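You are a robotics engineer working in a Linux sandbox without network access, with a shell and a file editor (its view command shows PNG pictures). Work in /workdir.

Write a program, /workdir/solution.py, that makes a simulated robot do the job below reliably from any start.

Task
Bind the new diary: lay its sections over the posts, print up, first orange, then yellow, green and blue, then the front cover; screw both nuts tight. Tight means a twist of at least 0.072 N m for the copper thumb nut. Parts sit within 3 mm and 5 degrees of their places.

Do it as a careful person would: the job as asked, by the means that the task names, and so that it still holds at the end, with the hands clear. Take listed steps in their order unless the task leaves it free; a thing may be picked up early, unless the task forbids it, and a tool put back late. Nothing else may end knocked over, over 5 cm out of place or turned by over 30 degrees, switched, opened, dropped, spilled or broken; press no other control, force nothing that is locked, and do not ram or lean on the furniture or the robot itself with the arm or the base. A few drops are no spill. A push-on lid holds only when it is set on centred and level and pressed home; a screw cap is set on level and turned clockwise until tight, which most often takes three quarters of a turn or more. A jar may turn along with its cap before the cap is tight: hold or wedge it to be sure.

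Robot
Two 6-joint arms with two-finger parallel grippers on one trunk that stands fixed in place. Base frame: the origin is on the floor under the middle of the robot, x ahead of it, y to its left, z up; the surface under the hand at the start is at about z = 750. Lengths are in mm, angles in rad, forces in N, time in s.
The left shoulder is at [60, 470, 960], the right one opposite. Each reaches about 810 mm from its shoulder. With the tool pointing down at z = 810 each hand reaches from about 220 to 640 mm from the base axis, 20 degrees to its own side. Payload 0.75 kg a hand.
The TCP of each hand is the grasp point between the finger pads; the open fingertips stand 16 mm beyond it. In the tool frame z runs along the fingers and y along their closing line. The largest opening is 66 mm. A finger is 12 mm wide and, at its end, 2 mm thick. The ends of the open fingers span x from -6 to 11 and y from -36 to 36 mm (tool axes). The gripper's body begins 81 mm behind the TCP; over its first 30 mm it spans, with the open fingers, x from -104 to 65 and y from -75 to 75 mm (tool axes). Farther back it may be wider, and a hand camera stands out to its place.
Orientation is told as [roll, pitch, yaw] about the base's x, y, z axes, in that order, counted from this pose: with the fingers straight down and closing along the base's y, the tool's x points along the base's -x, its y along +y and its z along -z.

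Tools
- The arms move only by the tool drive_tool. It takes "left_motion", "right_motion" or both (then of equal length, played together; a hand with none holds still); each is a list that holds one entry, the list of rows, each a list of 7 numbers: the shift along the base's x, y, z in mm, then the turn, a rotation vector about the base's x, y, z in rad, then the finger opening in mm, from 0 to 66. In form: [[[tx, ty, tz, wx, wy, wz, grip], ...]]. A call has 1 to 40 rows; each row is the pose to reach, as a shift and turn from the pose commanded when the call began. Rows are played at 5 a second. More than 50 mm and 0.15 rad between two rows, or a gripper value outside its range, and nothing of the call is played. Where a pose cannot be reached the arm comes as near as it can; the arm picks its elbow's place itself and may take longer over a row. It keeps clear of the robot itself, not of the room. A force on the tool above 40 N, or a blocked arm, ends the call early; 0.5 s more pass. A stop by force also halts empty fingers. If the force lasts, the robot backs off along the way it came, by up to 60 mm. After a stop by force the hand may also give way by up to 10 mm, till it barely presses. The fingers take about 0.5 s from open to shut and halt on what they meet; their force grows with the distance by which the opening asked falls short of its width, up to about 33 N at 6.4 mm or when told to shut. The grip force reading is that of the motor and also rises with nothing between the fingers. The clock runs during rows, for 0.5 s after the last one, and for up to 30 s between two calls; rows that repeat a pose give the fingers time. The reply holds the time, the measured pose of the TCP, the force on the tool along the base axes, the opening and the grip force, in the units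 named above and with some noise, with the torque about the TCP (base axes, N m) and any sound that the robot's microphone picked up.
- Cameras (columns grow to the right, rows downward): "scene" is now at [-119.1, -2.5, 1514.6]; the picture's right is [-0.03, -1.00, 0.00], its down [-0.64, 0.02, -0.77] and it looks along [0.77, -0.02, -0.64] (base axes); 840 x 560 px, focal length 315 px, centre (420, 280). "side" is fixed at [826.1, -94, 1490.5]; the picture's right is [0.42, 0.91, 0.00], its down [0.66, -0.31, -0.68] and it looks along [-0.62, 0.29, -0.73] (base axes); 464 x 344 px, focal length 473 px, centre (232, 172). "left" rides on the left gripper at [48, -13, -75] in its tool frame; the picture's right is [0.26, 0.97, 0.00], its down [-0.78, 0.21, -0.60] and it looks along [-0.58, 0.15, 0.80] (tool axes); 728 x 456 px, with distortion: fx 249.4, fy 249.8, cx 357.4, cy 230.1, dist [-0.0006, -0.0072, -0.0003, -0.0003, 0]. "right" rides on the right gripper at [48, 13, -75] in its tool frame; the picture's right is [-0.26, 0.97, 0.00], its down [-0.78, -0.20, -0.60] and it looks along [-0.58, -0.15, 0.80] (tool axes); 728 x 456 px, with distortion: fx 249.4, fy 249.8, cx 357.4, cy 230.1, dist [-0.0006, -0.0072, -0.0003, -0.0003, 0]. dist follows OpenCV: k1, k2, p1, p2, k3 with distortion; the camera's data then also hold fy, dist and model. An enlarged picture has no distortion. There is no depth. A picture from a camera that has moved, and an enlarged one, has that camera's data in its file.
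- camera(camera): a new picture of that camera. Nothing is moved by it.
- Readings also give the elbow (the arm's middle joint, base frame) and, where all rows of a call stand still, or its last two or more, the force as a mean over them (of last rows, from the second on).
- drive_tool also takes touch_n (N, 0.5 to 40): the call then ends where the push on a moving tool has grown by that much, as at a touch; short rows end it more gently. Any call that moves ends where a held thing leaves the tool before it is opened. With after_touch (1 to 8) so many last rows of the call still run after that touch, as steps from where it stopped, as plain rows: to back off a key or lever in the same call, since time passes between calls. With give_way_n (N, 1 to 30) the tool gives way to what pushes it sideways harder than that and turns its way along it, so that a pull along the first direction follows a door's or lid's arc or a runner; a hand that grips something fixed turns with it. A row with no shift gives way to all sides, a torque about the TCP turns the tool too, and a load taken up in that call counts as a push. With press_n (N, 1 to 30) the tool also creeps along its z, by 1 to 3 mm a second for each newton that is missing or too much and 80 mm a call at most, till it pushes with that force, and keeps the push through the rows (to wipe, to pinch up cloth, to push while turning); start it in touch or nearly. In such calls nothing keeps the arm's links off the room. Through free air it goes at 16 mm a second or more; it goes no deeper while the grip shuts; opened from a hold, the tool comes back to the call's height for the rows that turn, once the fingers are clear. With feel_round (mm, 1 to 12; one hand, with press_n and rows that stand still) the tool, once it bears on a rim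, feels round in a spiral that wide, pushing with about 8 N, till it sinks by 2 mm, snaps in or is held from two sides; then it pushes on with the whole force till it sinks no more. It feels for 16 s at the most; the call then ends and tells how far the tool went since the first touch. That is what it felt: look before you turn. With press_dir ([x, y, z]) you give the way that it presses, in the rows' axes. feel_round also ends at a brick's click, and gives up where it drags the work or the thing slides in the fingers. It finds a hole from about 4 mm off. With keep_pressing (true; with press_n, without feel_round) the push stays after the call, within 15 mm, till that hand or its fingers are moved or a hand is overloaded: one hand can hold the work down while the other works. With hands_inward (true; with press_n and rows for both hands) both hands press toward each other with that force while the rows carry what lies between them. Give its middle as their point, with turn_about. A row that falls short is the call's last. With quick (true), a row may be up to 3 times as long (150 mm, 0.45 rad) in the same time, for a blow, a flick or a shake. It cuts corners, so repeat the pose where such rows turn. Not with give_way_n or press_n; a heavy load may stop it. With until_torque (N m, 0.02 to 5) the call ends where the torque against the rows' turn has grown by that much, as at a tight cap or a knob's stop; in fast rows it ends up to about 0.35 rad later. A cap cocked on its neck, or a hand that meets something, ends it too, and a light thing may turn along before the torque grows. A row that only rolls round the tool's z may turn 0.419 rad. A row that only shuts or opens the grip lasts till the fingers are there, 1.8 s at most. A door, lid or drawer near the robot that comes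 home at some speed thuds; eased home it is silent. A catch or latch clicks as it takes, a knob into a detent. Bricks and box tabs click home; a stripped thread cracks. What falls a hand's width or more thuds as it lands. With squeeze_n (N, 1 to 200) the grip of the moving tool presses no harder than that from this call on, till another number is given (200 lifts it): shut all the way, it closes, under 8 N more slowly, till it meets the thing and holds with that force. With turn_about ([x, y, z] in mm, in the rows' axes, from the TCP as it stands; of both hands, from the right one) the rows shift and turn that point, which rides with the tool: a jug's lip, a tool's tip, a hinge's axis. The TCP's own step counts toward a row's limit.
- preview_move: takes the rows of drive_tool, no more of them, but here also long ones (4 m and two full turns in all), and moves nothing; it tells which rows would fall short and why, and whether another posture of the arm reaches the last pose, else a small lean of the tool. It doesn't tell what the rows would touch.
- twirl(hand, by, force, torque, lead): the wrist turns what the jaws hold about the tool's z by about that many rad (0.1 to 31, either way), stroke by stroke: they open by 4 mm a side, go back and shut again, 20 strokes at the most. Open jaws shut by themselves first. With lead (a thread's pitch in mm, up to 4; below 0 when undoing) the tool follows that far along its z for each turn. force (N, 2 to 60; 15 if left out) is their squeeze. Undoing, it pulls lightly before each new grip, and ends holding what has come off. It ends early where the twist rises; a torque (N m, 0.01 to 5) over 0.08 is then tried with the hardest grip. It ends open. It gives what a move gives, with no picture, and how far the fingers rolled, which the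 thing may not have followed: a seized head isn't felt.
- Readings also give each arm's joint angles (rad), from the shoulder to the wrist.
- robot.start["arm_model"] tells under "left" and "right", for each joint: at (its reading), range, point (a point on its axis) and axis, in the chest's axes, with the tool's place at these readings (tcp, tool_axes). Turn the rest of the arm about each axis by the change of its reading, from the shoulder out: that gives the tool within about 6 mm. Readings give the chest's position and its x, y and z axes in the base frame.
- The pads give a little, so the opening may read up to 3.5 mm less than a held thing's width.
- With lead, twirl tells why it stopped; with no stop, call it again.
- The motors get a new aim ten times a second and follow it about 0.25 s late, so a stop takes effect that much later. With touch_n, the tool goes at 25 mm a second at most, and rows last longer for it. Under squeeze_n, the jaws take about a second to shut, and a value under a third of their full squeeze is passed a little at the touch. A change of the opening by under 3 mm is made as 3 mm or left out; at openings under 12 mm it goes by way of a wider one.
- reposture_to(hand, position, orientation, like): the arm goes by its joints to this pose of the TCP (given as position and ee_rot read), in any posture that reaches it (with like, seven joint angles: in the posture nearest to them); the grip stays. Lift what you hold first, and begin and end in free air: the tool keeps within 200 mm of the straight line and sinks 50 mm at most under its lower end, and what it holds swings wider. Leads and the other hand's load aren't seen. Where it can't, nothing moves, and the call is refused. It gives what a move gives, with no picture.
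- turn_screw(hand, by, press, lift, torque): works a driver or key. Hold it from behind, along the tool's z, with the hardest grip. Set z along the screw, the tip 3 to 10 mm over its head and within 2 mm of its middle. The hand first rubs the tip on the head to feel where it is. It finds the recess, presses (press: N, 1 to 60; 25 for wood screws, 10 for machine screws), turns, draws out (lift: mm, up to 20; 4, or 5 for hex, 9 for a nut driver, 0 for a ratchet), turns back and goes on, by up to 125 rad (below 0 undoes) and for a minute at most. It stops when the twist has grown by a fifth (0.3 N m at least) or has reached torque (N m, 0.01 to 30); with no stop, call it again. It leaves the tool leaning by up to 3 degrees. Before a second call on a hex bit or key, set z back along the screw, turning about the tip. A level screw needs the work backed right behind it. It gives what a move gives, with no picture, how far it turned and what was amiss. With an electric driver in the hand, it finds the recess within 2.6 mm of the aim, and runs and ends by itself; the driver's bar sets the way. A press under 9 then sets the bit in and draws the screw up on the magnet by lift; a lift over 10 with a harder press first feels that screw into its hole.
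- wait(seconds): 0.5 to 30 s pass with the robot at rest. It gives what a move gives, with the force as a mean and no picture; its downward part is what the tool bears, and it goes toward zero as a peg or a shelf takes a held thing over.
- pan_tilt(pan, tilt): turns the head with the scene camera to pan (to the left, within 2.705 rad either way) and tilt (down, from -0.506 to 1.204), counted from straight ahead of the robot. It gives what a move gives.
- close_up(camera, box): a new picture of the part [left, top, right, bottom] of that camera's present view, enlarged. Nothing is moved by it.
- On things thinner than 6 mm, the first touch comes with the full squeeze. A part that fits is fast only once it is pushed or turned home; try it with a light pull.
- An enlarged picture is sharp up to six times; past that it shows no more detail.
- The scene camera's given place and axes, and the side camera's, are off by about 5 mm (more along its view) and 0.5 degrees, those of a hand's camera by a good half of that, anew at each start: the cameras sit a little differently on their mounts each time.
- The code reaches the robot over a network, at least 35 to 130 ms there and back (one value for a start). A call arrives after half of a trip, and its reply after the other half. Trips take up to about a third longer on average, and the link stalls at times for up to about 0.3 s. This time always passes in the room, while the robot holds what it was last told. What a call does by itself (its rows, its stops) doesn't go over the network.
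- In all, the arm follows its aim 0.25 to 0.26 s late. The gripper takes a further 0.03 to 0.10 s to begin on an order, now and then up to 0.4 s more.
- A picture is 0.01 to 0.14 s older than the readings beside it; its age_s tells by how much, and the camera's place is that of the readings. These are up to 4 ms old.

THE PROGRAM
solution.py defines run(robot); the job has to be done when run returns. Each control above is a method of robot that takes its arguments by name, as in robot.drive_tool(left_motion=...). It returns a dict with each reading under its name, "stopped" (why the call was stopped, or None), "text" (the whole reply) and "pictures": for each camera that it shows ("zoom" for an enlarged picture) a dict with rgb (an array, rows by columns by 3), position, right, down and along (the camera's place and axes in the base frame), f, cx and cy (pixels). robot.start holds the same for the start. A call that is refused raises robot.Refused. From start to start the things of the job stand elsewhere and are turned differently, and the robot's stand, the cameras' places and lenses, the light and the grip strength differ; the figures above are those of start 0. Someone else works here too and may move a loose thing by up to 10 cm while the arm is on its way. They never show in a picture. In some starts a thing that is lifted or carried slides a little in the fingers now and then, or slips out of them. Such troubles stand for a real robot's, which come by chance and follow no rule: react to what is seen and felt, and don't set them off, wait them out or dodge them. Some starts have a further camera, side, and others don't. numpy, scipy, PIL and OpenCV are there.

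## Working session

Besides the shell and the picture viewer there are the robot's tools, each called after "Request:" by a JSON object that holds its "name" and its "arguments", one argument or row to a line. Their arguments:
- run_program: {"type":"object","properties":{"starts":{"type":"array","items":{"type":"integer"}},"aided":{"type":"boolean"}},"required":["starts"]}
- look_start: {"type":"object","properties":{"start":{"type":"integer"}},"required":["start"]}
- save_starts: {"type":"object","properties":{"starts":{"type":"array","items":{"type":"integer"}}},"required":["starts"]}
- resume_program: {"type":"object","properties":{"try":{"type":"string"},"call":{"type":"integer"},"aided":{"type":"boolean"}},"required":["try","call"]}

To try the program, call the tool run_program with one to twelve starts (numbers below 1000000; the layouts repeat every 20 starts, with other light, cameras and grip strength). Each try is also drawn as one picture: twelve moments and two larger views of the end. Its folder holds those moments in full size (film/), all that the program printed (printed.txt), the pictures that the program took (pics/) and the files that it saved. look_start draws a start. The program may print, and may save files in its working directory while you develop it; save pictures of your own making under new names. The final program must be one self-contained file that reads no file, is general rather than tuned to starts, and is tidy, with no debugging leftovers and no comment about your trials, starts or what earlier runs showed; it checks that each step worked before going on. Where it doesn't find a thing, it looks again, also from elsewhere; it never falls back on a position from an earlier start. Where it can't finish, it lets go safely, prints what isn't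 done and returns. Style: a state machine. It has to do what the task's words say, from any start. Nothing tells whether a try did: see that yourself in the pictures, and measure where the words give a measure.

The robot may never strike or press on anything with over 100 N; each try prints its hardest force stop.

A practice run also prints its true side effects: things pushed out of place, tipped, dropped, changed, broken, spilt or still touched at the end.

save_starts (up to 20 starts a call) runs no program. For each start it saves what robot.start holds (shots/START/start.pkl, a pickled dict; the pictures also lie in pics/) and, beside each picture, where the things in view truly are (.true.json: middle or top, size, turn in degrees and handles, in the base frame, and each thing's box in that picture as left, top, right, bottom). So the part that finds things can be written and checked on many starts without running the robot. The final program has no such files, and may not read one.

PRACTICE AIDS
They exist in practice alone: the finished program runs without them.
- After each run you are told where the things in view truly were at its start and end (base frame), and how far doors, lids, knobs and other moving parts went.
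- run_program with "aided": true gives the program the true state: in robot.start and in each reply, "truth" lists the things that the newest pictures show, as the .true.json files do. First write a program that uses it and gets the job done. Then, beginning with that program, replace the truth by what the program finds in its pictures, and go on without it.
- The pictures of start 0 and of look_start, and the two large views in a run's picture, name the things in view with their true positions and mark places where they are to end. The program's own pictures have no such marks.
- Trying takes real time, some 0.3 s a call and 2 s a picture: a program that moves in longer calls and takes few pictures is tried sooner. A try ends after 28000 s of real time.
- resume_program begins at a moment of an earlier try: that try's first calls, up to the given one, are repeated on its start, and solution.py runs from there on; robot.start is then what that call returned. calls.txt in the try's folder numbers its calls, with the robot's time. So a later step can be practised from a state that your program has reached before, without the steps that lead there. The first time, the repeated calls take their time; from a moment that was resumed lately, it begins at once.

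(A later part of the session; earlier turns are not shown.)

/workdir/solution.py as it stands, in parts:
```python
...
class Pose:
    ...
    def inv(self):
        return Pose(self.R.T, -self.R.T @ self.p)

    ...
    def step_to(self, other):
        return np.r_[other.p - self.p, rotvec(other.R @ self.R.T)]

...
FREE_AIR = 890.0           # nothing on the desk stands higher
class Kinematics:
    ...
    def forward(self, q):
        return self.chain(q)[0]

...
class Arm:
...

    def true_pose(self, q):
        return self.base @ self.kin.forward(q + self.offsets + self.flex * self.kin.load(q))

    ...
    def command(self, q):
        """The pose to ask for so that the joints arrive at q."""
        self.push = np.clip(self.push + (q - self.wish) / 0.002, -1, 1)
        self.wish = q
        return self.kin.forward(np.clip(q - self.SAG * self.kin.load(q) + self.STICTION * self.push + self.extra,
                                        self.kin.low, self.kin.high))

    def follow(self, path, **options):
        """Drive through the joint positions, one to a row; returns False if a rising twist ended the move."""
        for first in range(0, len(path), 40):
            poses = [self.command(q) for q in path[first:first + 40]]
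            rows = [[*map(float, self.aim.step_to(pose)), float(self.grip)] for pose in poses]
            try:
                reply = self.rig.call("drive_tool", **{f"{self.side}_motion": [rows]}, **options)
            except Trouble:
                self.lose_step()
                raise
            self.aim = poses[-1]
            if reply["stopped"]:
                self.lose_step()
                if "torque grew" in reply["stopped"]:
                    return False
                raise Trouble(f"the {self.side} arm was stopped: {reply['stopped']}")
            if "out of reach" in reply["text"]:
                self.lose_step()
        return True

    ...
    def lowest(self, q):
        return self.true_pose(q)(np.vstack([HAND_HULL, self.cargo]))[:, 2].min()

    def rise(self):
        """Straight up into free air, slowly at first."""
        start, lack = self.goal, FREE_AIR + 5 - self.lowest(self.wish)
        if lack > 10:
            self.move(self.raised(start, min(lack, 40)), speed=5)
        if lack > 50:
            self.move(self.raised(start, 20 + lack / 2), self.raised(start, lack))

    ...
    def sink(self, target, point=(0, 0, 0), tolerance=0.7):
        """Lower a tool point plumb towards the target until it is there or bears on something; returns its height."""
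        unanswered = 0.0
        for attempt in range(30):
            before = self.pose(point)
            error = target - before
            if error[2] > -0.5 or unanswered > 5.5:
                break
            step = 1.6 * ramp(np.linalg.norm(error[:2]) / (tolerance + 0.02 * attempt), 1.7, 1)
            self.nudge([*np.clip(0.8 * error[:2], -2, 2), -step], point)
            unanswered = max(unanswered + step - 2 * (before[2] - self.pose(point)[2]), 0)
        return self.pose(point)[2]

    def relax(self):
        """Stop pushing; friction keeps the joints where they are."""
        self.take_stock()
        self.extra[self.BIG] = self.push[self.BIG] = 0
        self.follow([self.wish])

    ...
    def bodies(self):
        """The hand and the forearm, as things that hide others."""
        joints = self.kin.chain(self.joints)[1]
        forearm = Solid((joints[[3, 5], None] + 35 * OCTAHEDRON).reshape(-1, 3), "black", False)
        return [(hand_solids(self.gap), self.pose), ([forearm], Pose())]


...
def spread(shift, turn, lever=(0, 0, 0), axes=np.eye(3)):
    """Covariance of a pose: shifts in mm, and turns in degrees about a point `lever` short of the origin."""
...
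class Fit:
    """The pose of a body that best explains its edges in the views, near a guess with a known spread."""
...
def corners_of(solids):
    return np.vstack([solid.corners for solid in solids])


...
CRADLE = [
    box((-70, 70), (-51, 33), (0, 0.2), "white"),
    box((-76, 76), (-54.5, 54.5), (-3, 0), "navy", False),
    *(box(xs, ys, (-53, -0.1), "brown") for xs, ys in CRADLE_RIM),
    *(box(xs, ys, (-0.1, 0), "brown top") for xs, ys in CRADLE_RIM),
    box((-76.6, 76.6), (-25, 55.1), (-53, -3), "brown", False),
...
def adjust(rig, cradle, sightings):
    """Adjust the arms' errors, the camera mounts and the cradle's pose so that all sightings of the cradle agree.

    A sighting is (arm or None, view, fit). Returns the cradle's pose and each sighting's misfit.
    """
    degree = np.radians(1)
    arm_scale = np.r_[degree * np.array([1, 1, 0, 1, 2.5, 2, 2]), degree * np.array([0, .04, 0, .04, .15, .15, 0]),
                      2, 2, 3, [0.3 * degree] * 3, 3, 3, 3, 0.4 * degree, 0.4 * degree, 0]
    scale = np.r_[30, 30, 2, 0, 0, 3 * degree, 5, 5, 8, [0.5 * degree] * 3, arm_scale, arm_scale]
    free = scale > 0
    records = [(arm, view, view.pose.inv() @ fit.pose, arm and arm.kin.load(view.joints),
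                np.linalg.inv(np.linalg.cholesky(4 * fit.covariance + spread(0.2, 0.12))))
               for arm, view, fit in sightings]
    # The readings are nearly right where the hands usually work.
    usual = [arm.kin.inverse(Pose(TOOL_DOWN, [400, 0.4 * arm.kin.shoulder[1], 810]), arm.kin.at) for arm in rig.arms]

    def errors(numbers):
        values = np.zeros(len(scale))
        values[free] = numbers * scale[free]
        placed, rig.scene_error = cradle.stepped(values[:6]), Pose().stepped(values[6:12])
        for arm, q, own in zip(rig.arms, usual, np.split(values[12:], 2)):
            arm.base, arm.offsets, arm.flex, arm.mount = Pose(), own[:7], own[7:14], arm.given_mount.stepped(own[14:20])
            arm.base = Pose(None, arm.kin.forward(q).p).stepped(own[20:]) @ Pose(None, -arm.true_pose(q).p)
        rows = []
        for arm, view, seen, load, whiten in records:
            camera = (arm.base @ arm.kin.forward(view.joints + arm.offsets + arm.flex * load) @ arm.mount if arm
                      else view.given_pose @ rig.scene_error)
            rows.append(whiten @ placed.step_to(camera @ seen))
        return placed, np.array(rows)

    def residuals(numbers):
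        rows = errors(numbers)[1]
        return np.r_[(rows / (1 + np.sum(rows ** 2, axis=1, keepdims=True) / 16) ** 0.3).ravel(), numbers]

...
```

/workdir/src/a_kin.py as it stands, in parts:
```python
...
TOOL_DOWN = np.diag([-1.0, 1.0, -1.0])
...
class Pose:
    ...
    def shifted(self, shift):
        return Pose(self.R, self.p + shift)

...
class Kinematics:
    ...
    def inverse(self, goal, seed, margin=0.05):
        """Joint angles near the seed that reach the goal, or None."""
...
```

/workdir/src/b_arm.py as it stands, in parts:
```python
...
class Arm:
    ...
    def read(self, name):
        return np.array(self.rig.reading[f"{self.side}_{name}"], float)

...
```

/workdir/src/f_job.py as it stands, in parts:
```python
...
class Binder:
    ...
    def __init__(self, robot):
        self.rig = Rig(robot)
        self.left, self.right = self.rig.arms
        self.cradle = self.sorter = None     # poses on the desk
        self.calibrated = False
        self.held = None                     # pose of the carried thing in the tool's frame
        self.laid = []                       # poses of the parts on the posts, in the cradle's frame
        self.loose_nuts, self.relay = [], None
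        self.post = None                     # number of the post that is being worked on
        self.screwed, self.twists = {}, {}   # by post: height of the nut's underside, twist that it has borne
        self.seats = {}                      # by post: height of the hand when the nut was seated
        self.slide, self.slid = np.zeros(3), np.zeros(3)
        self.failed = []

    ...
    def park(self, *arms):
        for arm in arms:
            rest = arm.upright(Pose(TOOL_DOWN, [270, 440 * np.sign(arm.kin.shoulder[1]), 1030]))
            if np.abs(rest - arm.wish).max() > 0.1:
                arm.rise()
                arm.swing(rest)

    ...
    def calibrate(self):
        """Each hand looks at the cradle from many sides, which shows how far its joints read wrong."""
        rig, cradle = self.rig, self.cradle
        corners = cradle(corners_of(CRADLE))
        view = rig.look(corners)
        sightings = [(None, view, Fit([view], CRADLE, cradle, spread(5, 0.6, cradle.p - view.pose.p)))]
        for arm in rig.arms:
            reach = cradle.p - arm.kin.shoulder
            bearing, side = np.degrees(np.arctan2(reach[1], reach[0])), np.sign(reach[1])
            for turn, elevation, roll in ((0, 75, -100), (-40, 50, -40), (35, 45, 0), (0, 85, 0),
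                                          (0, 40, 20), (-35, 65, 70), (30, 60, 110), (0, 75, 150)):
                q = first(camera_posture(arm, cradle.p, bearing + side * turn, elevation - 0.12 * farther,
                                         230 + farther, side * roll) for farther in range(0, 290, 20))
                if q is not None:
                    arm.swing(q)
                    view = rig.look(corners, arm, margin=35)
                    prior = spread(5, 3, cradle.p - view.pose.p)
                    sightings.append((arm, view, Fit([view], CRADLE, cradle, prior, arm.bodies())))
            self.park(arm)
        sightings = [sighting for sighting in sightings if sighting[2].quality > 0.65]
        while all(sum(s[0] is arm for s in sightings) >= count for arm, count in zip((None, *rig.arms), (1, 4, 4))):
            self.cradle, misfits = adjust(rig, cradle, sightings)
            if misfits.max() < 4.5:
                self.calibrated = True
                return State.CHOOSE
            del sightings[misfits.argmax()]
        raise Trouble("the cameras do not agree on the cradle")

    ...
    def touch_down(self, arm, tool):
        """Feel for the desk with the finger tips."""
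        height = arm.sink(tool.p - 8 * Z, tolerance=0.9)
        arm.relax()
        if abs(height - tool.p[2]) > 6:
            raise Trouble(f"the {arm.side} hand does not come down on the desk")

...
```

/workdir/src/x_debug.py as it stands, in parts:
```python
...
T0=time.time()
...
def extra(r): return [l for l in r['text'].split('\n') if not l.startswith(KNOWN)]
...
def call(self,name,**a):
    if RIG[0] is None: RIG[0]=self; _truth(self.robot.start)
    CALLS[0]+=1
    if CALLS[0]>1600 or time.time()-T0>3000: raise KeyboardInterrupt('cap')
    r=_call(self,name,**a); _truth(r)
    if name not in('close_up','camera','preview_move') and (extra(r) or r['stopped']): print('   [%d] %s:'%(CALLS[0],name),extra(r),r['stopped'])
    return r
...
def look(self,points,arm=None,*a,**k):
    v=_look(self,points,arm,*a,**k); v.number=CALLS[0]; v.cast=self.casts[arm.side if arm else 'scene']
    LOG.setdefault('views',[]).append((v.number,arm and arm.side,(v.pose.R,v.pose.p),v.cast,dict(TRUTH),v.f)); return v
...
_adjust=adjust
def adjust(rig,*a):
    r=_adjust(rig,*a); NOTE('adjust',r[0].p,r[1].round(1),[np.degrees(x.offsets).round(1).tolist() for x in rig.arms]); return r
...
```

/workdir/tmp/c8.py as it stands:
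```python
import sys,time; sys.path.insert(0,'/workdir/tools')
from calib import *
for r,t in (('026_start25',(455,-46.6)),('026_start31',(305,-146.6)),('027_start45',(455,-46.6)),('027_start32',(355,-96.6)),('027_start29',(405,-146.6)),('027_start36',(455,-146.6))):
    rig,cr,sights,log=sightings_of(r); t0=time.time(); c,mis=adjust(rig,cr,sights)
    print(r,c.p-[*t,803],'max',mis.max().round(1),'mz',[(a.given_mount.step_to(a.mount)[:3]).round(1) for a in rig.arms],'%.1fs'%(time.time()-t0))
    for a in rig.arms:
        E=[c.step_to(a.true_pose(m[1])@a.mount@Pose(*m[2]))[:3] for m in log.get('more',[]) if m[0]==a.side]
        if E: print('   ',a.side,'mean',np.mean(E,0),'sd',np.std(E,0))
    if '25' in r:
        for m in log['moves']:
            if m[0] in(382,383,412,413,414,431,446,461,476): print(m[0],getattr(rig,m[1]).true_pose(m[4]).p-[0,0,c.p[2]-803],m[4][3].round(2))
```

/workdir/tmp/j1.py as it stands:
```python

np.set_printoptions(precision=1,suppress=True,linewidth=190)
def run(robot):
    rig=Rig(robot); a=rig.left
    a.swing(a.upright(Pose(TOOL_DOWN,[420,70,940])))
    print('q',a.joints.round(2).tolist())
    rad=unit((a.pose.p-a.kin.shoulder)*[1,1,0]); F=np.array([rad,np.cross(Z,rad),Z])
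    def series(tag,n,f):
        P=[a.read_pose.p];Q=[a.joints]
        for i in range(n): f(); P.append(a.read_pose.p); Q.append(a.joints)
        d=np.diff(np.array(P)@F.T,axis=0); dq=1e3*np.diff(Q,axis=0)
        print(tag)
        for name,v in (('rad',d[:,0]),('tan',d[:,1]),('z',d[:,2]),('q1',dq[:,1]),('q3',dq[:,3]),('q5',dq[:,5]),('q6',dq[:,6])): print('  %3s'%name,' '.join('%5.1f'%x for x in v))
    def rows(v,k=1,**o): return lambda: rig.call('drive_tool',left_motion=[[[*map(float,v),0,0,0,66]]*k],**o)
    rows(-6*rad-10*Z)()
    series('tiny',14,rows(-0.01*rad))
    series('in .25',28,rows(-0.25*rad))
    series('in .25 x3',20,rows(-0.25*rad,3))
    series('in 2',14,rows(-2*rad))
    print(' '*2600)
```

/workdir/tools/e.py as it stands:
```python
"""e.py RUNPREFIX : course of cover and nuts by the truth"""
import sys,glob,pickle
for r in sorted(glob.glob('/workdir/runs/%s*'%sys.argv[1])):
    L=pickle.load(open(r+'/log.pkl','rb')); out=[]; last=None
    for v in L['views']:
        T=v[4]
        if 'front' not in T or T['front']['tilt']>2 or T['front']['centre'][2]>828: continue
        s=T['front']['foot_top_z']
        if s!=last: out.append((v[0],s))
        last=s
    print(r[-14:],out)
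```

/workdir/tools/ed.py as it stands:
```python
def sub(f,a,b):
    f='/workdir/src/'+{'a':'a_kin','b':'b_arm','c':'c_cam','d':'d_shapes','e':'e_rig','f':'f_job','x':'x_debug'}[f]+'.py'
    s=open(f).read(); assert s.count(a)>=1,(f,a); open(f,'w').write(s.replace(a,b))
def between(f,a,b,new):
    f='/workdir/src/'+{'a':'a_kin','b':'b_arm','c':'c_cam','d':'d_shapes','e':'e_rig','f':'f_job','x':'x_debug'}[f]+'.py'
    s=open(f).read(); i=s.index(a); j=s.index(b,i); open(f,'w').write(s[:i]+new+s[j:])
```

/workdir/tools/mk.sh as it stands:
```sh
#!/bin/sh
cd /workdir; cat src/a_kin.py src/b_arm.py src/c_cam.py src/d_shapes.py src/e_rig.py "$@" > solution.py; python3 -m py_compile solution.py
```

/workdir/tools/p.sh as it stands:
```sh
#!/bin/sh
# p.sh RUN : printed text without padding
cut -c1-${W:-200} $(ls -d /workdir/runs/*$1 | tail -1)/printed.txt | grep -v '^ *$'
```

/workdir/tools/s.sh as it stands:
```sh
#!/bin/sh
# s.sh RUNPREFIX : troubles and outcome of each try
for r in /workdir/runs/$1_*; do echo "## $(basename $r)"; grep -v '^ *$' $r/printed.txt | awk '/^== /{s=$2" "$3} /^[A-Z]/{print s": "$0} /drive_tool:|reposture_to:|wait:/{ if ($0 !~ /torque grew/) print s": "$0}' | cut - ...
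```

```bash
cd /workdir && cat > tmp/j2.py <<'E'
import pickle,numpy as np
np.set_printoptions(precision=1,suppress=True,linewidth=190)
import matplotlib; matplotlib.use('Agg')
E
python3 -c "import matplotlib" 2>&1 | tail -1
cat > tmp/j2.py <<'E'
import pickle,numpy as np,cv2
np.set_printoptions(precision=1,suppress=True,linewidth=190)
SAG=np.array([0,2.9,0,2.8,12,10,0]); ST=np.array([4,8.5,0,5.5,2,2,3.5])
runs=['030_start25','030_start29','030_start31','030_start32','035_start56','035_start73']
img=np.full((len(runs)*150,4*400,3),255,np.uint8)
for ri,r in enumerate(runs):
    M=pickle.load(open('runs/%s/log.pkl'%r,'rb'))['moves']
    for si,side in enumerate(('left','right')):
        m=[x for x in M if x[1]==side]
        aim,q,push,load=(np.array([x[i] for x in m]) for i in (3,4,6,7))
        dq=np.diff(q,axis=0,prepend=q[:1])*1e3; lead=(aim-q)*1e3; out=''
        for j in (0,1,3,5):
            ok=(np.abs(dq[:,j])>3)&(np.sign(dq[:,j])==push[:,j])&(np.abs(lead[:,j])<80)
            s=push[ok,j]; L=load[ok,j]; y=lead[ok,j]
            A=np.c_[-L,s]; c=np.linalg.lstsq(A,y,rcond=None)[0]
            B=np.c_[-L,s,s*np.abs(L),np.ones(len(s))]; d=np.linalg.lstsq(B,y,rcond=None)[0]
            out+='| j%d sag %4.1f fr %4.1f sd %.1f/%.1f/%.1f '%(j,*c,np.sqrt(np.mean((y+SAG[j]*L-ST[j]*s)**2)),np.std(y-A@c),np.std(y-B@d))
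            if j in(1,3):
                x0=(si*2+(j==3))*400; y0=ri*150
                cv2.rectangle(img,(x0,y0),(x0+399,y0+149),(0,0,0)); cv2.line(img,(x0,y0+40),(x0+399,y0+40),(180,180,180)); cv2.putText(img,'%s %s j%d'%(r[-2:],side,j),(x0+4,y0+140),0,0.45,(0,0,0))
                for l,yy,ss in zip(L,y,s): cv2.circle(img,(int(x0+l*(38 if j==1 else 90)+20),int(y0+40-2*yy)),2,(0,0,255) if ss>0 else (255,0,0),-1)
        print(r[-2:],side[0],out)
cv2.imwrite('tmp/m.png',img)
E
python3 tmp/j2.py
```

```text
ModuleNotFoundError: No module named 'matplotlib'
25 l | j0 sag  0.0 fr  7.5 sd 5.0/3.6/3.6 | j1 sag  4.1 fr 11.3 sd 11.9/8.8/8.2 | j3 sag -0.9 fr  6.5 sd 19.9/16.0/15.8 | j5 sag  3.4 fr -0.4 sd 11.4/9.9/9.5 
25 r | j0 sag  0.0 fr  6.3 sd 3.3/2.2/2.2 | j1 sag  2.7 fr 10.3 sd 4.6/4.0/3.6 | j3 sag  2.9 fr  7.4 sd 5.8/5.5/5.4 | j5 sag  7.6 fr  0.6 sd 5.6/5.3/5.3 
29 l | j0 sag  0.0 fr  4.5 sd 2.5/2.2/2.1 | j1 sag  3.0 fr 10.8 sd 4.3/3.7/2.8 | j3 sag  2.6 fr  6.8 sd 5.3/5.1/4.9 | j5 sag 12.0 fr  2.2 sd 4.0/3.8/3.8 
29 r | j0 sag  0.0 fr  3.5 sd 3.5/2.8/2.8 | j1 sag  3.2 fr 10.6 sd 4.3/3.6/2.9 | j3 sag  3.0 fr  8.1 sd 4.1/3.1/3.1 | j5 sag  5.6 fr  3.3 sd 5.4/4.7/4.7 
31 l | j0 sag  0.0 fr  3.8 sd 2.3/2.3/2.3 | j1 sag  3.0 fr 10.2 sd 4.5/4.2/2.9 | j3 sag  2.8 fr  7.1 sd 4.1/3.7/3.7 | j5 sag  8.3 fr  1.5 sd 3.5/3.4/3.3 
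31 r | j0 sag  0.0 fr  4.5 sd 3.2/3.0/3.0 | j1 sag  2.8 fr  9.5 sd 4.7/4.5/4.0 | j3 sag  2.6 fr  6.0 sd 3.7/3.6/3.6 | j5 sag  9.3 fr -0.2 sd 6.3/5.9/5.8 
32 l | j0 sag  0.0 fr  5.2 sd 2.3/2.0/2.0 | j1 sag  2.8 fr  8.8 sd 3.0/2.9/2.1 | j3 sag  2.8 fr  7.0 sd 3.2/2.8/2.8 | j5 sag  6.6 fr  1.9 sd 3.2/3.1/3.1 
32 r | j0 sag  0.0 fr  4.4 sd 2.6/2.0/2.0 | j1 sag  2.9 fr 10.2 sd 4.1/3.7/3.2 | j3 sag  2.6 fr  7.4 sd 4.5/4.1/4.1 | j5 sag  5.3 fr  1.0 sd 5.2/4.7/4.7 
56 l | j0 sag  0.0 fr  4.6 sd 2.8/2.4/2.4 | j1 sag  3.0 fr 13.3 sd 6.5/4.7/3.7 | j3 sag  2.7 fr  7.0 sd 5.9/5.7/5.7 | j5 sag  7.9 fr  1.1 sd 4.4/4.3/4.3 
56 r | j0 sag  0.0 fr  3.8 sd 2.3/2.2/2.2 | j1 sag  2.9 fr 10.3 sd 4.2/3.8/3.1 | j3 sag  2.7 fr  6.3 sd 4.4/4.3/4.3 | j5 sag  8.9 fr  2.8 sd 4.7/4.6/4.5 
73 l | j0 sag  0.0 fr  4.6 sd 1.5/1.3/1.3 | j1 sag  2.9 fr 10.8 sd 4.4/3.6/2.5 | j3 sag  2.9 fr  7.0 sd 4.7/4.4/4.4 | j5 sag  7.3 fr  1.6 sd 3.2/3.2/3.2 
73 r | j0 sag  0.0 fr  5.3 sd 2.2/1.7/1.7 | j1 sag  2.8 fr  9.1 sd 3.8/3.6/3.0 | j3 sag  3.3 fr  6.9 sd 3.7/3.1/2.9 | j5 sag  7.2 fr  1.9 sd 5.4/5.2/4.9 
```

View /workdir/tmp/m.png

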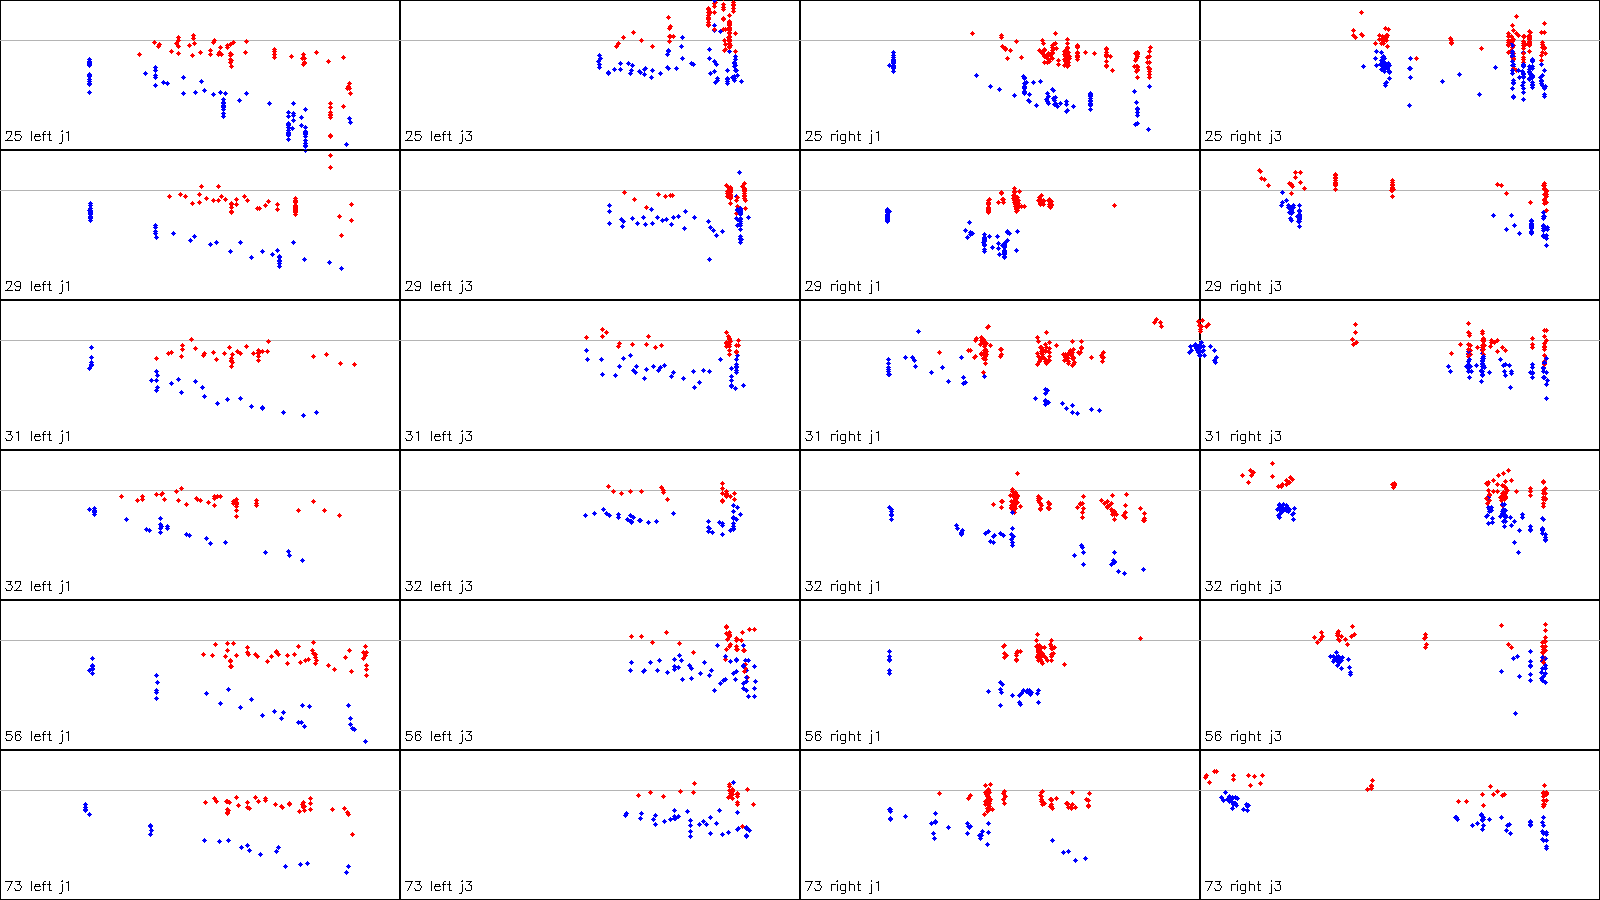

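```bash
cd /workdir && python3 - <<'E'
s=open('tmp/j1.py').read()
i=s.index("    series('tiny'"); j=s.index("    print(' '*2600)")
s=s[:i]+'''    def ramp_(v,k): return lambda: rig.call('drive_tool',left_motion=[[[*map(float,v*(i+1)/k),0,0,0,66] for i in range(k)]])
    def wig(v): return lambda: rig.call('drive_tool',left_motion=[[[*map(float,v),0,0,w,66] for w in (0.02,-0.02,0)]])
    S={}
    def rep(v):
        def f():
            S['p']=S['p'].shifted(v); S['q']=a.kin.inverse(S['p'],S['q'])
            rig.call("reposture_to", hand='left', position=S['p'].p.tolist(), like=S['q'].tolist(),orientation=Rotation.from_matrix(S['p'].R @ TOOL_DOWN).as_euler("xyz").tolist())
        return f
    def back(): rows(24*rad)(); rows(-8*rad)()
    series('in 1 ramp4',16,ramp_(-rad,4)); back()
    series('in 1 wiggle',16,wig(-rad)); back()
    S['p']=a.read_pose; S['q']=a.joints; rep(8*rad)(); rep(-8*rad)()
    t=rig.reading['time_s']; series('in 1 repost',16,rep(-rad)); print(rig.reading['time_s']-t)
'''+s[j:]
open('tmp/j1.py','w').write(s)
E
tools/mk.sh tmp/j1.py
```

```text
(no output)
```

Request:
{"name": "run_program", "arguments": {
  "starts": [56],
  "aided": true
}}

```text
start 56: the program ran to its end; ended at 63 s after 57 calls; force stops 0; side effects: none; picture: runs/038_start56/film.png
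truly, at the start (base frame, mm): orange diary section middle [475.0, 74.0, 810.0], turned -84.0 degrees; yellow diary section middle [462.0, 188.0, 810.0], turned -84.0 degrees; green diary section middle [479.0, 37.0, 810.0], turned -84.0 degrees; blue diary section middle [466.0, 150.0, 810.0], turned -84.0 degrees; front cover middle [470.0, 112.0, 812.0], turned 96.0 degrees; copper thumb nut middle [364.0, 131.0, 755.0], turned -9.0 degrees; copper thumb nut middle [501.0, -46.0, 755.0], turned -24.0 degrees; letter sorter middle [470.0, 112.0, 770.0], turned -84.0 degrees; red travel brush middle [427.0, 398.0, 811.0], turned -90.0 degrees; blue travel brush middle [483.0, 398.0, 811.0], turned -90.0 degrees; brush holder middle [455.0, 398.0, 753.0], turned -90.0 degrees; back cover middle [455.0, -147.0, 816.0], turned -90.0 degrees; binding cradle middle [455.0, -146.0, 776.0], turned -90.0 degrees; ink pad lid middle [634.0, 150.0, 765.0], turned to -0.0 degrees (shut 0.0, open 175.0); ink pad middle [635.0, 150.0, 756.0], turned -90.0 degrees; water pot lid middle [570.0, 388.0, 745.0], turned -90.0 degrees
truly, at the end (base frame, mm): orange diary section middle [475.0, 74.0, 810.0], turned -84.0 degrees; yellow diary section middle [462.0, 188.0, 810.0], turned -84.0 degrees; green diary section middle [479.0, 37.0, 810.0], turned -84.0 degrees; blue diary section middle [466.0, 150.0, 810.0], turned -84.0 degrees; front cover middle [470.0, 112.0, 812.0], turned 96.0 degrees; copper thumb nut middle [364.0, 131.0, 755.0], turned -9.0 degrees; copper thumb nut middle [501.0, -46.0, 755.0], turned -24.0 degrees; letter sorter middle [470.0, 112.0, 770.0], turned -84.0 degrees; binding cradle middle [455.0, -146.0, 776.0], turned -90.0 degrees; back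 cover middle [455.0, -147.0, 816.0], turned -90.0 degrees; ink pad lid middle [634.0, 150.0, 765.0], turned to -0.0 degrees (shut 0.0, open 175.0); ink pad middle [635.0, 150.0, 756.0], turned -90.0 degrees; rubber stamp middle [660.0, 40.0, 781.0], turned -59.0 degrees; swatch card middle [632.0, -75.0, 750.0], turned -79.0 degrees; red travel brush middle [427.0, 398.0, 811.0], turned -90.0 degrees; blue travel brush middle [483.0, 398.0, 811.0], turned -90.0 degrees
truly, parts that move: ink pad lid turns from 0 (shut) to 175 (open) degrees: -0 at the start, -0 to -0 on the way, -0 at the end
```

```bash
cd /workdir && tools/p.sh 038_start56
```

```text
q [0.84, 0.69, 0.0, 0.91, -0.0, 1.54, 0.83]
in 1 ramp4
  rad  -1.4  -0.9  -1.0  -0.1  -1.3  -0.4  -1.3  -0.8  -1.4  -2.1  -0.1  -1.0  -0.5  -1.1  -1.0  -1.3
  tan  -0.1  -0.4  -0.1  -0.1  -0.1  -0.2  -0.1  -0.2  -0.1  -0.1  -0.1   0.1  -0.1  -0.1  -0.2   0.0
    z  -2.4   0.6  -0.8   0.2   0.3  -0.3   0.0  -0.3   0.1   0.3   0.2   0.5   0.2  -0.5  -1.0   1.5
   q1  -0.8  -4.4  -4.1  -0.7  -5.8  -1.7  -5.6  -3.5  -6.2  -9.2  -0.4  -4.5  -3.4  -4.4  -3.4  -6.5
   q3   9.6   5.8   9.9   0.6   9.4   4.0  10.0   7.2  10.6  15.4   0.0   6.3   5.4   9.5   9.4   6.4
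   q5  -3.8  -1.5  -5.9   0.1  -3.6  -2.3  -4.4  -3.7  -4.5  -6.1   0.4  -1.8  -3.4  -5.1  -6.0   0.1
   q6  -1.3   0.7   0.1   0.3   2.1   0.3   0.1  -1.6   0.1   0.2   0.1  -0.2  -0.5   0.1   0.4   0.0
in 1 wiggle
  rad  -1.1  -3.5   0.5  -0.3  -1.6  -0.2  -0.3  -1.7  -2.4  -2.1   1.0  -2.0  -0.9  -0.9  -0.1   0.4
  tan  -0.1  -0.2  -0.0  -0.0  -0.6   1.0  -0.4  -0.1  -0.3   0.0   0.1  -0.1  -0.1   0.0  -0.0  -0.2
    z   0.5   0.7   0.2  -0.7   1.0  -0.7  -0.2   0.4  -0.1   0.3  -0.7   0.7   0.6  -1.0   0.3   0.4
   q1  -9.9  -6.0  -0.4  -8.5  -3.3  -4.6  -1.5  -7.6  -9.0  -4.3  -1.4  -4.6  -3.6   0.4  -0.8  -5.8
   q3  16.1   8.6   0.0  17.5   2.6  10.5   3.3  12.1  16.3   6.7   4.7   5.8   4.4   2.8   0.3   8.8
   q5 -11.1   8.8  -2.4 -17.5   5.5 -10.6  -2.0  -4.5  -6.0   3.4 -10.4   3.7  -0.1   1.2   0.4 -11.5
   q6   0.6  -2.3   1.2   1.6  -2.1   4.7  -2.7   0.2   1.7  -1.5   4.1  -6.3   1.8  -1.4  -1.0   1.9
in 1 repost
  rad  -1.0  -0.9  -0.8  -0.7  -1.2  -1.4  -0.6  -1.4  -0.6  -1.7  -0.6  -0.8  -1.8  -0.3  -0.7  -1.8
  tan  -0.1   0.0  -0.2  -0.0   0.3   0.1  -0.0   0.1  -0.0  -0.1  -0.0  -0.0   0.3  -0.0  -0.2  -0.0
    z   0.1   0.2   0.5   0.2  -0.6   0.4  -0.5   0.7  -0.4   0.1   0.2   0.2   0.6  -0.4  -0.1   0.4
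   q1  -4.6  -4.3  -4.1  -4.6  -5.0  -6.5  -2.1  -6.6  -0.9  -7.3  -3.8  -3.7  -7.9  -0.9  -2.8  -8.6
   q3   8.0   7.2   5.8   7.7  11.0  10.4   5.5   9.6   2.9  12.8   6.1   6.0  12.1   2.9   5.4  14.0
   q5  -3.4  -2.9  -1.7  -4.5  -6.1  -3.9  -3.4  -3.0  -0.6  -5.5  -3.8  -2.3  -4.2  -2.0  -2.6  -6.7
   q6   0.1  -0.0   0.3  -0.6  -0.5  -0.1   0.0  -0.1   0.7   0.2  -0.6   0.1  -0.5   0.0   0.3  -0.1
12.799999999999997
```

```bash
cd /workdir && cat > tmp/j3.py <<'E'
import pickle,numpy as np
np.set_printoptions(precision=2,suppress=True,linewidth=190)
runs=['030_start29','030_start31','030_start32','035_start56','035_start73']
D={j:[] for j in (0,1,3,4,5,6)}
for r in runs:
    M=pickle.load(open('runs/%s/log.pkl'%r,'rb'))['moves']
    for side in ('left','right'):
        m=[x for x in M if x[1]==side]
        aim,q,push,load=(np.array([x[i] for x in m]) for i in (3,4,6,7))
        dq=np.diff(q,axis=0,prepend=q[:1])*1e3; lead=(aim-q)*1e3
        for j in D:
            ok=(np.abs(dq[:,j])>3)&(np.sign(dq[:,j])==push[:,j])&(np.abs(lead[:,j])<60)
            D[j].append(np.c_[push[ok,j],load[ok,j],lead[ok,j]])
for j in D:
    s,L,y=np.vstack(D[j]).T; B=np.c_[-L,s,s*np.abs(L)]; d=np.linalg.lstsq(B,y,rcond=None)[0]; print(j,d,np.std(y-B@d).round(1),len(y))
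E
python3 tmp/j3.py; grep -n "sightings\|adjust" tools/*.py tmp/c8.py | head
```

```text
0 [0.   4.38 0.  ] 2.6 673
1 [3.11 2.86 1.49] 3.3 1047
3 [2.78 6.64 0.13] 4.1 1049
4 [13.94  0.95  4.87] 4.2 854
5 [6.55 0.7  3.41] 4.7 1026
6 [18.12  5.8  -9.41] 4.7 941
tools/calib.py:4:def sightings_of(r):
tools/reg.py:1:"""reg.py RUN... : redo the logged part sightings with the present code and compare with the truth"""
tmp/c8.py:4:    rig,cr,sights,log=sightings_of(r); t0=time.time(); c,mis=adjust(rig,cr,sights)
```

```bash
cd /workdir && PYTHONPATH=tools python3 - <<'E'
from ed import *
between('b','    SAG = ','    BIG = ','''    SAG = np.array([0, 3.1, 0, 2.8, 13, 7, 0]) * 1e-3          # rad per N m
    STICTION = np.array([4.2, 2.8, 0, 6.2, 1, 1, 3.5]) * 1e-3  # rad that a command leads a moving joint
    LOAD_STICTION = np.array([0, 1.5, 0, 0.1, 4, 3, 0]) * 1e-3  # and rad more for each N m
    MOST_EXTRA = np.array([12, 20, 0, 25, 40, 40, 40]) * 1e-3  # rad of further lead; this bounds a push to some newtons
''')
sub('b','''        self.wish = q
        return self.kin.forward(np.clip(q - self.SAG * self.kin.load(q) + self.STICTION * self.push + self.extra,
                                        self.kin.low, self.kin.high))
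''','''        self.wish, load = q, self.kin.load(q)
        lead = (self.STICTION + self.LOAD_STICTION * np.abs(load)) * self.push - self.SAG * load + self.extra
        return self.kin.forward(np.clip(q + lead, self.kin.low, self.kin.high))
''')
sub('b','''            rows = [[*map(float, self.aim.step_to(pose)), float(self.grip)] for pose in poses]
''','''            shares = (1.0,) if len(path) > 1 else (0.3, 0.6, 0.85, 1.0)    # a sudden step would shake the arm
            rows = [[*map(float, share * self.aim.step_to(pose)), float(self.grip)]
                    for pose in poses for share in shares]
''')
sub('b','''max(unanswered + step - 2 * (before[2] - self.pose(point)[2]), 0)
        return self.pose(point)[2]''','''max(unanswered + step - 2 * np.clip(before[2] - self.pose(point)[2], -0.5, None), 0)
        return self.pose(point)[2]''')
sub('b','''            unanswered = max(unanswered + step - 2 * np.clip(before[2] - self.pose(point)[2], -0.5, None), 0)
''','''            sunk = max(before[2] - self.pose(point)[2], -0.5)
            unanswered = max(unanswered + step - 2 * sunk, 0)
''')
sub('b','''        start, lack = self.goal, FREE_AIR + 5 - self.lowest(self.wish)
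        if lack > 10:
''','''        start, lack = self.goal, FREE_AIR + 5 - self.lowest(self.wish)
        if lack > 10:
            self.extra[self.BIG] = 0
''')
sub('f','''        height = arm.sink(tool.p - 8 * Z, tolerance=0.9)
        arm.relax()
        if abs(height - tool.p[2]) > 6:''','''        if abs(arm.sink(tool.p - 8 * Z, tolerance=0.9) - tool.p[2]) > 6:''')
sub('f','''        self.slide, self.slid =''','''        self.idle_twists = []                # what the wrist's motor gives when it turns freely
        self.slide, self.slid =''')
# light sightings
between('e','def adjust(','    degree = np.radians(1)','''class Sighting:
    """The cradle's pose in the frame of an arm's camera or, with no arm, of the scene camera."""

    def __init__(self, rig, arm, cradle):
        view = rig.look(cradle(corners_of(CRADLE)), arm, 35 if arm else 20)
        prior = spread(5, 3 if arm else 0.6, cradle.p - view.pose.p)
        fit = Fit([view], CRADLE, cradle, prior, arm.bodies() if arm else ())
        self.rig, self.arm, self.quality, self.seen = rig, arm, fit.quality, view.pose.inv() @ fit.pose
        self.stand = (view.joints, arm.kin.load(view.joints)) if arm else view.given_pose
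        self.whiten = np.linalg.inv(np.linalg.cholesky(4 * fit.covariance + spread(0.2, 0.12)))

    def misfit(self, cradle):
        if self.arm:
            camera = self.arm.true_pose(*self.stand) @ self.arm.mount
        else:
            camera = self.stand @ self.rig.scene_error
        return self.whiten @ cradle.step_to(camera @ self.seen)


def adjust(rig, cradle, sightings):
    """Adjust the arms' errors, the camera mounts and the cradle's pose so that all sightings of the cradle agree.

    Returns the cradle's pose and each sighting's misfit.
    """
''')
between('e','    records = [(arm, view','    # The readings are nearly right','')
between('e','        rows = []\n        for arm, view, seen','    def residuals','''        return placed, np.array([sighting.misfit(placed) for sighting in sightings])

''')
sub('b','''    def true_pose(self, q):
        return self.base @ self.kin.forward(q + self.offsets + self.flex * self.kin.load(q))''','''    def true_pose(self, q, load=None):
        load = self.kin.load(q) if load is None else load
        return self.base @ self.kin.forward(q + self.offsets + self.flex * load)''')
between('f','        corners = cradle(corners_of(CRADLE))\n','        for arm in rig.arms:\n            reach','        sightings = [Sighting(rig, None, cradle)]\n')
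between('f','                    view = rig.look(corners, arm, margin=35)','            self.cradle, misfits','''                    sightings.append(Sighting(rig, arm, cradle))
            self.park(arm)
        sightings = [sighting for sighting in sightings if sighting.quality > 0.65]
        while all(sum(s.arm is arm for s in sightings) >= count for arm, count in zip((None, *rig.arms), (1, 4, 4))):
''')
sub('x',"        print(' '*2600)","        import resource; print('   memory',resource.getrusage(resource.RUSAGE_SELF).ru_maxrss//1024,'cpu %.0f real %.0f'%(time.process_time(),time.time()-T0)); print(' '*2600)")
sub('x',"time.time()-T0>3000","time.time()-T0>4000")
E
grep -n "calibrate\|adjust" runs/035_start56/printed.txt runs/035_start73/printed.txt | awk '{print $3,$5}' | tr '\n' ' '; echo; grep -h "find_sorter\|fetch \|hand_over " runs/035_start56/printed.txt runs/035_start73/printed.txt | grep fit | awk '{printf "%s:%s ", substr($2,1,6),$4}'; tools/mk.sh src/f_job.py src/x_debug.py; python3 -m pyflakes solution.py 2>&1 | head -3
```

```text
calibrate  calibrate q0.92 calibrate q0.96 calibrate q0.94 calibrate q0.77 calibrate q0.82 calibrate q0.80 calibrate q0.94 calibrate q0.87 calibrate q0.98 calibrate q0.99 calibrate q0.87 calibrate q0.95 calibrate q0.98 calibrate q0.94 calibrate q0.99 calibrate q0.97 calibrate q0.99 adjust 456.29 calibrate  calibrate q0.92 calibrate q0.95 calibrate q0.93 calibrate q0.89 calibrate q0.85 calibrate q0.87 calibrate q0.97 calibrate q0.92 calibrate q0.97 calibrate q0.99 calibrate q0.87 calibrate q0.94 calibrate q0.96 calibrate q0.90 calibrate q0.95 calibrate q0.98 calibrate q0.99 adjust 354.13 
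find_s:q0.48 find_s:q0.70 find_s:q0.70 fetch:q0.84 fetch:q0.96 fetch:q0.52 fetch:q0.58 hand_o:q0.90 hand_o:q0.65 find_s:q0.55 find_s:q0.70 find_s:q0.47 fetch:q0.83 fetch:q0.89 fetch:q0.53 fetch:q0.60 hand_o:q0.89 hand_o:q0.76 find_s:q0.58 find_s:q0.70 find_s:q0.57 fetch:q0.82 fetch:q0.79 fetch:q0.64 hand_o:q0.84 hand_o:q0.74 find_s:q0.56 find_s:q0.56 find_s:q0.57 fetch:q0.72 fetch:q0.98 fetch:q0.63 hand_o:q0.87 hand_o:q0.78 find_s:q0.25 find_s:q0.21 find_s:q0.10 find_s:q0.20 find_s:q0.20 find_s:q0.20 find_s:q0.85 find_s:q0.81 find_s:q0.63 fetch:q0.54 fetch:q0.55 fetch:q0.69 fetch:q0.78 hand_o:q0.91 hand_o:q0.83 find_s:q0.51 find_s:q0.70 find_s:q0.30 fetch:q0.80 fetch:q0.75 fetch:q0.56 hand_o:q0.96 hand_o:q0.65 find_s:q0.72 find_s:q0.49 find_s:q0.56 fetch:q0.82 fetch:q0.92 fetch:q0.56 hand_o:q0.86 hand_o:q0.85 find_s:q0.61 find_s:q0.73 find_s:q0.17 fetch:q0.80 fetch:q0.78 fetch:q0.67 hand_o:q0.81 hand_o:q0.67 find_s:q0.59 find_s:q0.76 find_s:q0.61 fetch:q0.80 fetch:q0.92 fetch:q0.64 hand_o:q0.80 hand_o:q0.62 find_s:q0.52 find_s:q0.53 find_s:q0.23 fetch:q0.41 fetch:q0.41 fetch:q0.45 fetch:q0.46 fetch:q0.51 fetch:q0.53 hand_o:q0.92 hand_o:q0.70 
python3.13: No module named pyflakes
```

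Request:
{"name": "run_program", "arguments": {
  "starts": [49,56,61],
  "aided": true
}}

```text
start 49: the program ran to its end; ended at 2043 s after 930 calls; force stops 0; side effects: bind back tipped; picture: runs/039_start49/film.png
truly, at the start (base frame, mm): orange diary section middle [406.0, 71.0, 810.0], turned -93.0 degrees; yellow diary section middle [411.0, 185.0, 810.0], turned -93.0 degrees; green diary section middle [404.0, 33.0, 810.0], turned -93.0 degrees; blue diary section middle [409.0, 147.0, 810.0], turned -93.0 degrees; front cover middle [407.0, 109.0, 812.0], turned 87.0 degrees; copper thumb nut middle [287.0, -124.0, 755.0], turned -159.0 degrees; copper thumb nut middle [538.0, 35.0, 755.0], turned 110.0 degrees; back cover middle [405.0, -147.0, 816.0], turned -90.0 degrees; binding cradle middle [405.0, -146.0, 776.0], turned -90.0 degrees; letter sorter middle [407.0, 109.0, 770.0], turned -93.0 degrees; red travel brush middle [377.0, 398.0, 811.0], turned -90.0 degrees; blue travel brush middle [433.0, 398.0, 811.0], turned -90.0 degrees; brush holder middle [405.0, 398.0, 753.0], turned -90.0 degrees; ink pad lid middle [584.0, 150.0, 765.0], turned to -0.0 degrees (shut 0.0, open 175.0)
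truly, at the end (base frame, mm): orange diary section middle [307.0, -117.0, 793.0], turned 178.0 degrees; yellow diary section middle [304.0, -117.0, 797.0], turned 178.0 degrees; green diary section middle [300.0, -117.0, 800.0], turned 178.0 degrees; blue diary section middle [297.0, -117.0, 804.0], turned 179.0 degrees; front cover middle [293.0, -117.0, 805.0], turned 179.0 degrees; copper thumb nut middle [318.0, -157.0, 840.0], turned -91.0 degrees; copper thumb nut middle [318.0, -77.0, 841.0], turned -131.0 degrees; red travel brush middle [377.0, 398.0, 811.0], turned -90.0 degrees; blue travel brush middle [433.0, 398.0, 811.0], turned -90.0 degrees; brush holder middle [405.0, 398.0, 753.0], turned -90.0 degrees; mixing dish middle [385.0, 503.0, 748.0], turned -90.0 degrees; steel water pot middle [520.0, 463.0, 757.0], turned -90.0 degrees; water pot lid middle [520.0, 388.0, 745.0], turned -90.0 degrees; pencil middle [555.0, -420.0, 754.0], turned -87.0 degrees; back cover middle [298.0, -117.0, 799.0], turned 179.0 degrees; steel water pot middle [595.0, 463.0, 757.0], turned -90.0 degrees
truly, parts that move: ink pad lid turns from 0 (shut) to 175 (open) degrees: -0 at the start, -0 to -0 on the way, -0 at the end; paint tin lid turns from 0 (shut) to 115 (open) degrees: -0 at the start, -0 to -0 on the way, -0 at the end

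start 56: the program ran to its end; ended at 1333 s after 615 calls; force stops 0; side effects: none; picture: runs/039_start56/film.png
truly, at the start (base frame, mm): orange diary section middle [475.0, 74.0, 810.0], turned -84.0 degrees; yellow diary section middle [462.0, 188.0, 810.0], turned -84.0 degrees; green diary section middle [479.0, 37.0, 810.0], turned -84.0 degrees; blue diary section middle [466.0, 150.0, 810.0], turned -84.0 degrees; front cover middle [470.0, 112.0, 812.0], turned 96.0 degrees; copper thumb nut middle [364.0, 131.0, 755.0], turned -9.0 degrees; copper thumb nut middle [501.0, -46.0, 755.0], turned -24.0 degrees; letter sorter middle [470.0, 112.0, 770.0], turned -84.0 degrees; red travel brush middle [427.0, 398.0, 811.0], turned -90.0 degrees; blue travel brush middle [483.0, 398.0, 811.0], turned -90.0 degrees; brush holder middle [455.0, 398.0, 753.0], turned -90.0 degrees; back cover middle [455.0, -147.0, 816.0], turned -90.0 degrees; binding cradle middle [455.0, -146.0, 776.0], turned -90.0 degrees; ink pad lid middle [634.0, 150.0, 765.0], turned to -0.0 degrees (shut 0.0, open 175.0); ink pad middle [635.0, 150.0, 756.0], turned -90.0 degrees; water pot lid middle [570.0, 388.0, 745.0], turned -90.0 degrees
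truly, at the end (base frame, mm): orange diary section middle [437.0, -153.0, 807.0], turned -120.0 degrees; yellow diary section middle [438.0, -153.0, 812.0], turned -120.0 degrees; green diary section middle [438.0, -153.0, 817.0], turned -120.0 degrees; blue diary section middle [438.0, -154.0, 822.0], turned -120.0 degrees; front cover middle [437.0, -155.0, 826.0], turned -120.0 degrees; copper thumb nut middle [364.0, 131.0, 755.0], turned -9.0 degrees; copper thumb nut middle [492.0, -139.0, 836.0], turned -73.0 degrees; red travel brush middle [427.0, 398.0, 811.0], turned -90.0 degrees; blue travel brush middle [483.0, 398.0, 811.0], turned -90.0 degrees; mixing dish middle [435.0, 503.0, 748.0], turned -90.0 degrees; brush holder middle [455.0, 398.0, 753.0], turned -90.0 degrees; back cover middle [436.0, -155.0, 818.0], turned -121.0 degrees; steel water pot middle [570.0, 463.0, 757.0], turned -90.0 degrees; water pot lid middle [570.0, 388.0, 745.0], turned -90.0 degrees; pencil middle [605.0, -420.0, 754.0], turned -87.0 degrees; binding cradle middle [455.0, -145.0, 776.0], turned -90.0 degrees
truly, parts that move: ink pad lid turns from 0 (shut) to 175 (open) degrees: -0 at the start, -0 to -0 on the way, -0 at the end; paint tin lid turns from 0 (shut) to 115 (open) degrees: -0 at the start, -0 to -0 on the way, -0 at the end

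start 61: the program ran to its end; ended at 1510 s after 697 calls; force stops 0; side effects: none; picture: runs/039_start61/film.png
truly, at the start (base frame, mm): orange diary section middle [455.0, -28.0, 810.0], turned -90.0 degrees; yellow diary section middle [455.0, 86.0, 810.0], turned -90.0 degrees; green diary section middle [455.0, -66.0, 810.0], turned -90.0 degrees; blue diary section middle [455.0, 48.0, 810.0], turned -90.0 degrees; front cover middle [455.0, 10.0, 812.0], turned 90.0 degrees; copper thumb nut middle [524.0, -146.0, 755.0], turned -35.0 degrees; copper thumb nut middle [470.0, -110.0, 755.0], turned 60.0 degrees; back cover middle [455.0, -247.0, 816.0], turned -90.0 degrees; binding cradle middle [455.0, -246.0, 776.0], turned -90.0 degrees; letter sorter middle [455.0, 10.0, 770.0], turned -90.0 degrees; red travel brush middle [427.0, 298.0, 811.0], turned -90.0 degrees; blue travel brush middle [483.0, 298.0, 811.0], turned -90.0 degrees; brush holder middle [455.0, 298.0, 753.0], turned -90.0 degrees; january card middle [624.0, -305.0, 750.0], turned -98.0 degrees; swatch card middle [632.0, -175.0, 750.0], turned -79.0 degrees; ink pad lid middle [634.0, 50.0, 765.0], turned to -0.0 degrees (shut 0.0, open 175.0)
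truly, at the end (base frame, mm): orange diary section middle [457.0, -241.0, 805.0], turned -92.0 degrees; yellow diary section middle [457.0, -241.0, 810.0], turned -92.0 degrees; green diary section middle [456.0, -241.0, 815.0], turned -92.0 degrees; blue diary section middle [455.0, -241.0, 820.0], turned -92.0 degrees; front cover middle [456.0, -243.0, 824.0], turned -91.0 degrees; copper thumb nut middle [417.0, -200.0, 831.0], turned -167.0 degrees; copper thumb nut middle [497.0, -202.0, 831.0], turned 126.0 degrees; red travel brush middle [427.0, 298.0, 811.0], turned -90.0 degrees; mixing dish middle [435.0, 403.0, 748.0], turned -90.0 degrees; blue travel brush middle [483.0, 298.0, 811.0], turned -90.0 degrees; back cover middle [456.0, -244.0, 816.0], turned -92.0 degrees; brush holder middle [455.0, 298.0, 753.0], turned -90.0 degrees; binding cradle middle [456.0, -243.0, 776.0], turned -91.0 degrees; steel water pot middle [570.0, 363.0, 757.0], turned -90.0 degrees; pencil middle [605.0, -520.0, 754.0], turned -87.0 degrees; water pot lid middle [570.0, 288.0, 745.0], turned -90.0 degrees
truly, parts that move: ink pad lid turns from 0 (shut) to 175 (open) degrees: -0 at the start, -0 to -0 on the way, -0 at the end; paint tin lid turns from 0 (shut) to 115 (open) degrees: -0 at the start, -0 to -0 on the way, -0 at the end
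```

```bash
cd /workdir; tools/s.sh 039; python3 tools/e.py 039; grep -h memory runs/039*/printed.txt
```

```text
## 039_start49
[362] pick_nut: PICK_NUT: the right hand does not come down on the desk
[672] run_down: RUN_DOWN: the nut is not where it was expected
[741] tighten: TIGHTEN: the nut is not where it was expected
[757] tighten: TIGHTEN: the nut is not where it was expected
[773] tighten: TIGHTEN: the nut is not where it was expected
[789] tighten: TIGHTEN: the nut is not where it was expected
[805] tighten: TIGHTEN: the nut is not where it was expected
[821] tighten: TIGHTEN: the nut is not where it was expected
[837] tighten: TIGHTEN: the right hand does not hold the nut
[867] tighten: TIGHTEN: the nut is not where it was expected
[885] tighten: TIGHTEN: the nut is not where it was expected
[903] tighten: TIGHTEN: the nut is not where it was expected
[921] tighten: TIGHTEN: the nut is not where it was expected
[926] finish: Not done: the near nut is not tight; the far nut is not tight.
## 039_start56
[360] pick_nut: PICK_NUT: the left arm does not reach
[452] run_down: RUN_DOWN: the nut is not where it was expected
[477] tighten: TIGHTEN: the nut is not where it was expected
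[490] tighten: TIGHTEN: the nut is not where it was expected
[503] tighten: TIGHTEN: the nut is not where it was expected
[516] tighten: TIGHTEN: the nut is not where it was expected
[529] tighten: TIGHTEN: the nut is not where it was expected
[542] tighten: TIGHTEN: the nut is not where it was expected
[555] tighten: TIGHTEN: the nut is not where it was expected
[568] tighten: TIGHTEN: the nut is not where it was expected
[581] tighten: TIGHTEN: the nut is not where it was expected
[594] tighten: TIGHTEN: the nut is not where it was expected
[607] tighten: TIGHTEN: the nut is not where it was expected
[612] finish: Not done: the near nut is not on its post; the far nut is not tight.
## 039_start61
[696] finish: The diary is bound; the nuts bear 0.19 and 0.14 N m.
ns/039_start49 [(358, [823.0, 826.0]), (692, [823.0, 829.0]), (701, [826.0, 829.0])]
ns/039_start56 [(356, [823.0, 826.0]), (467, [823.0, 830.0])]
ns/039_start61 [(338, [823.0, 826.0])]
   memory 266 cpu 205 real 2262
   memory 249 cpu 164 real 1232
   memory 281 cpu 147 real 1860
```

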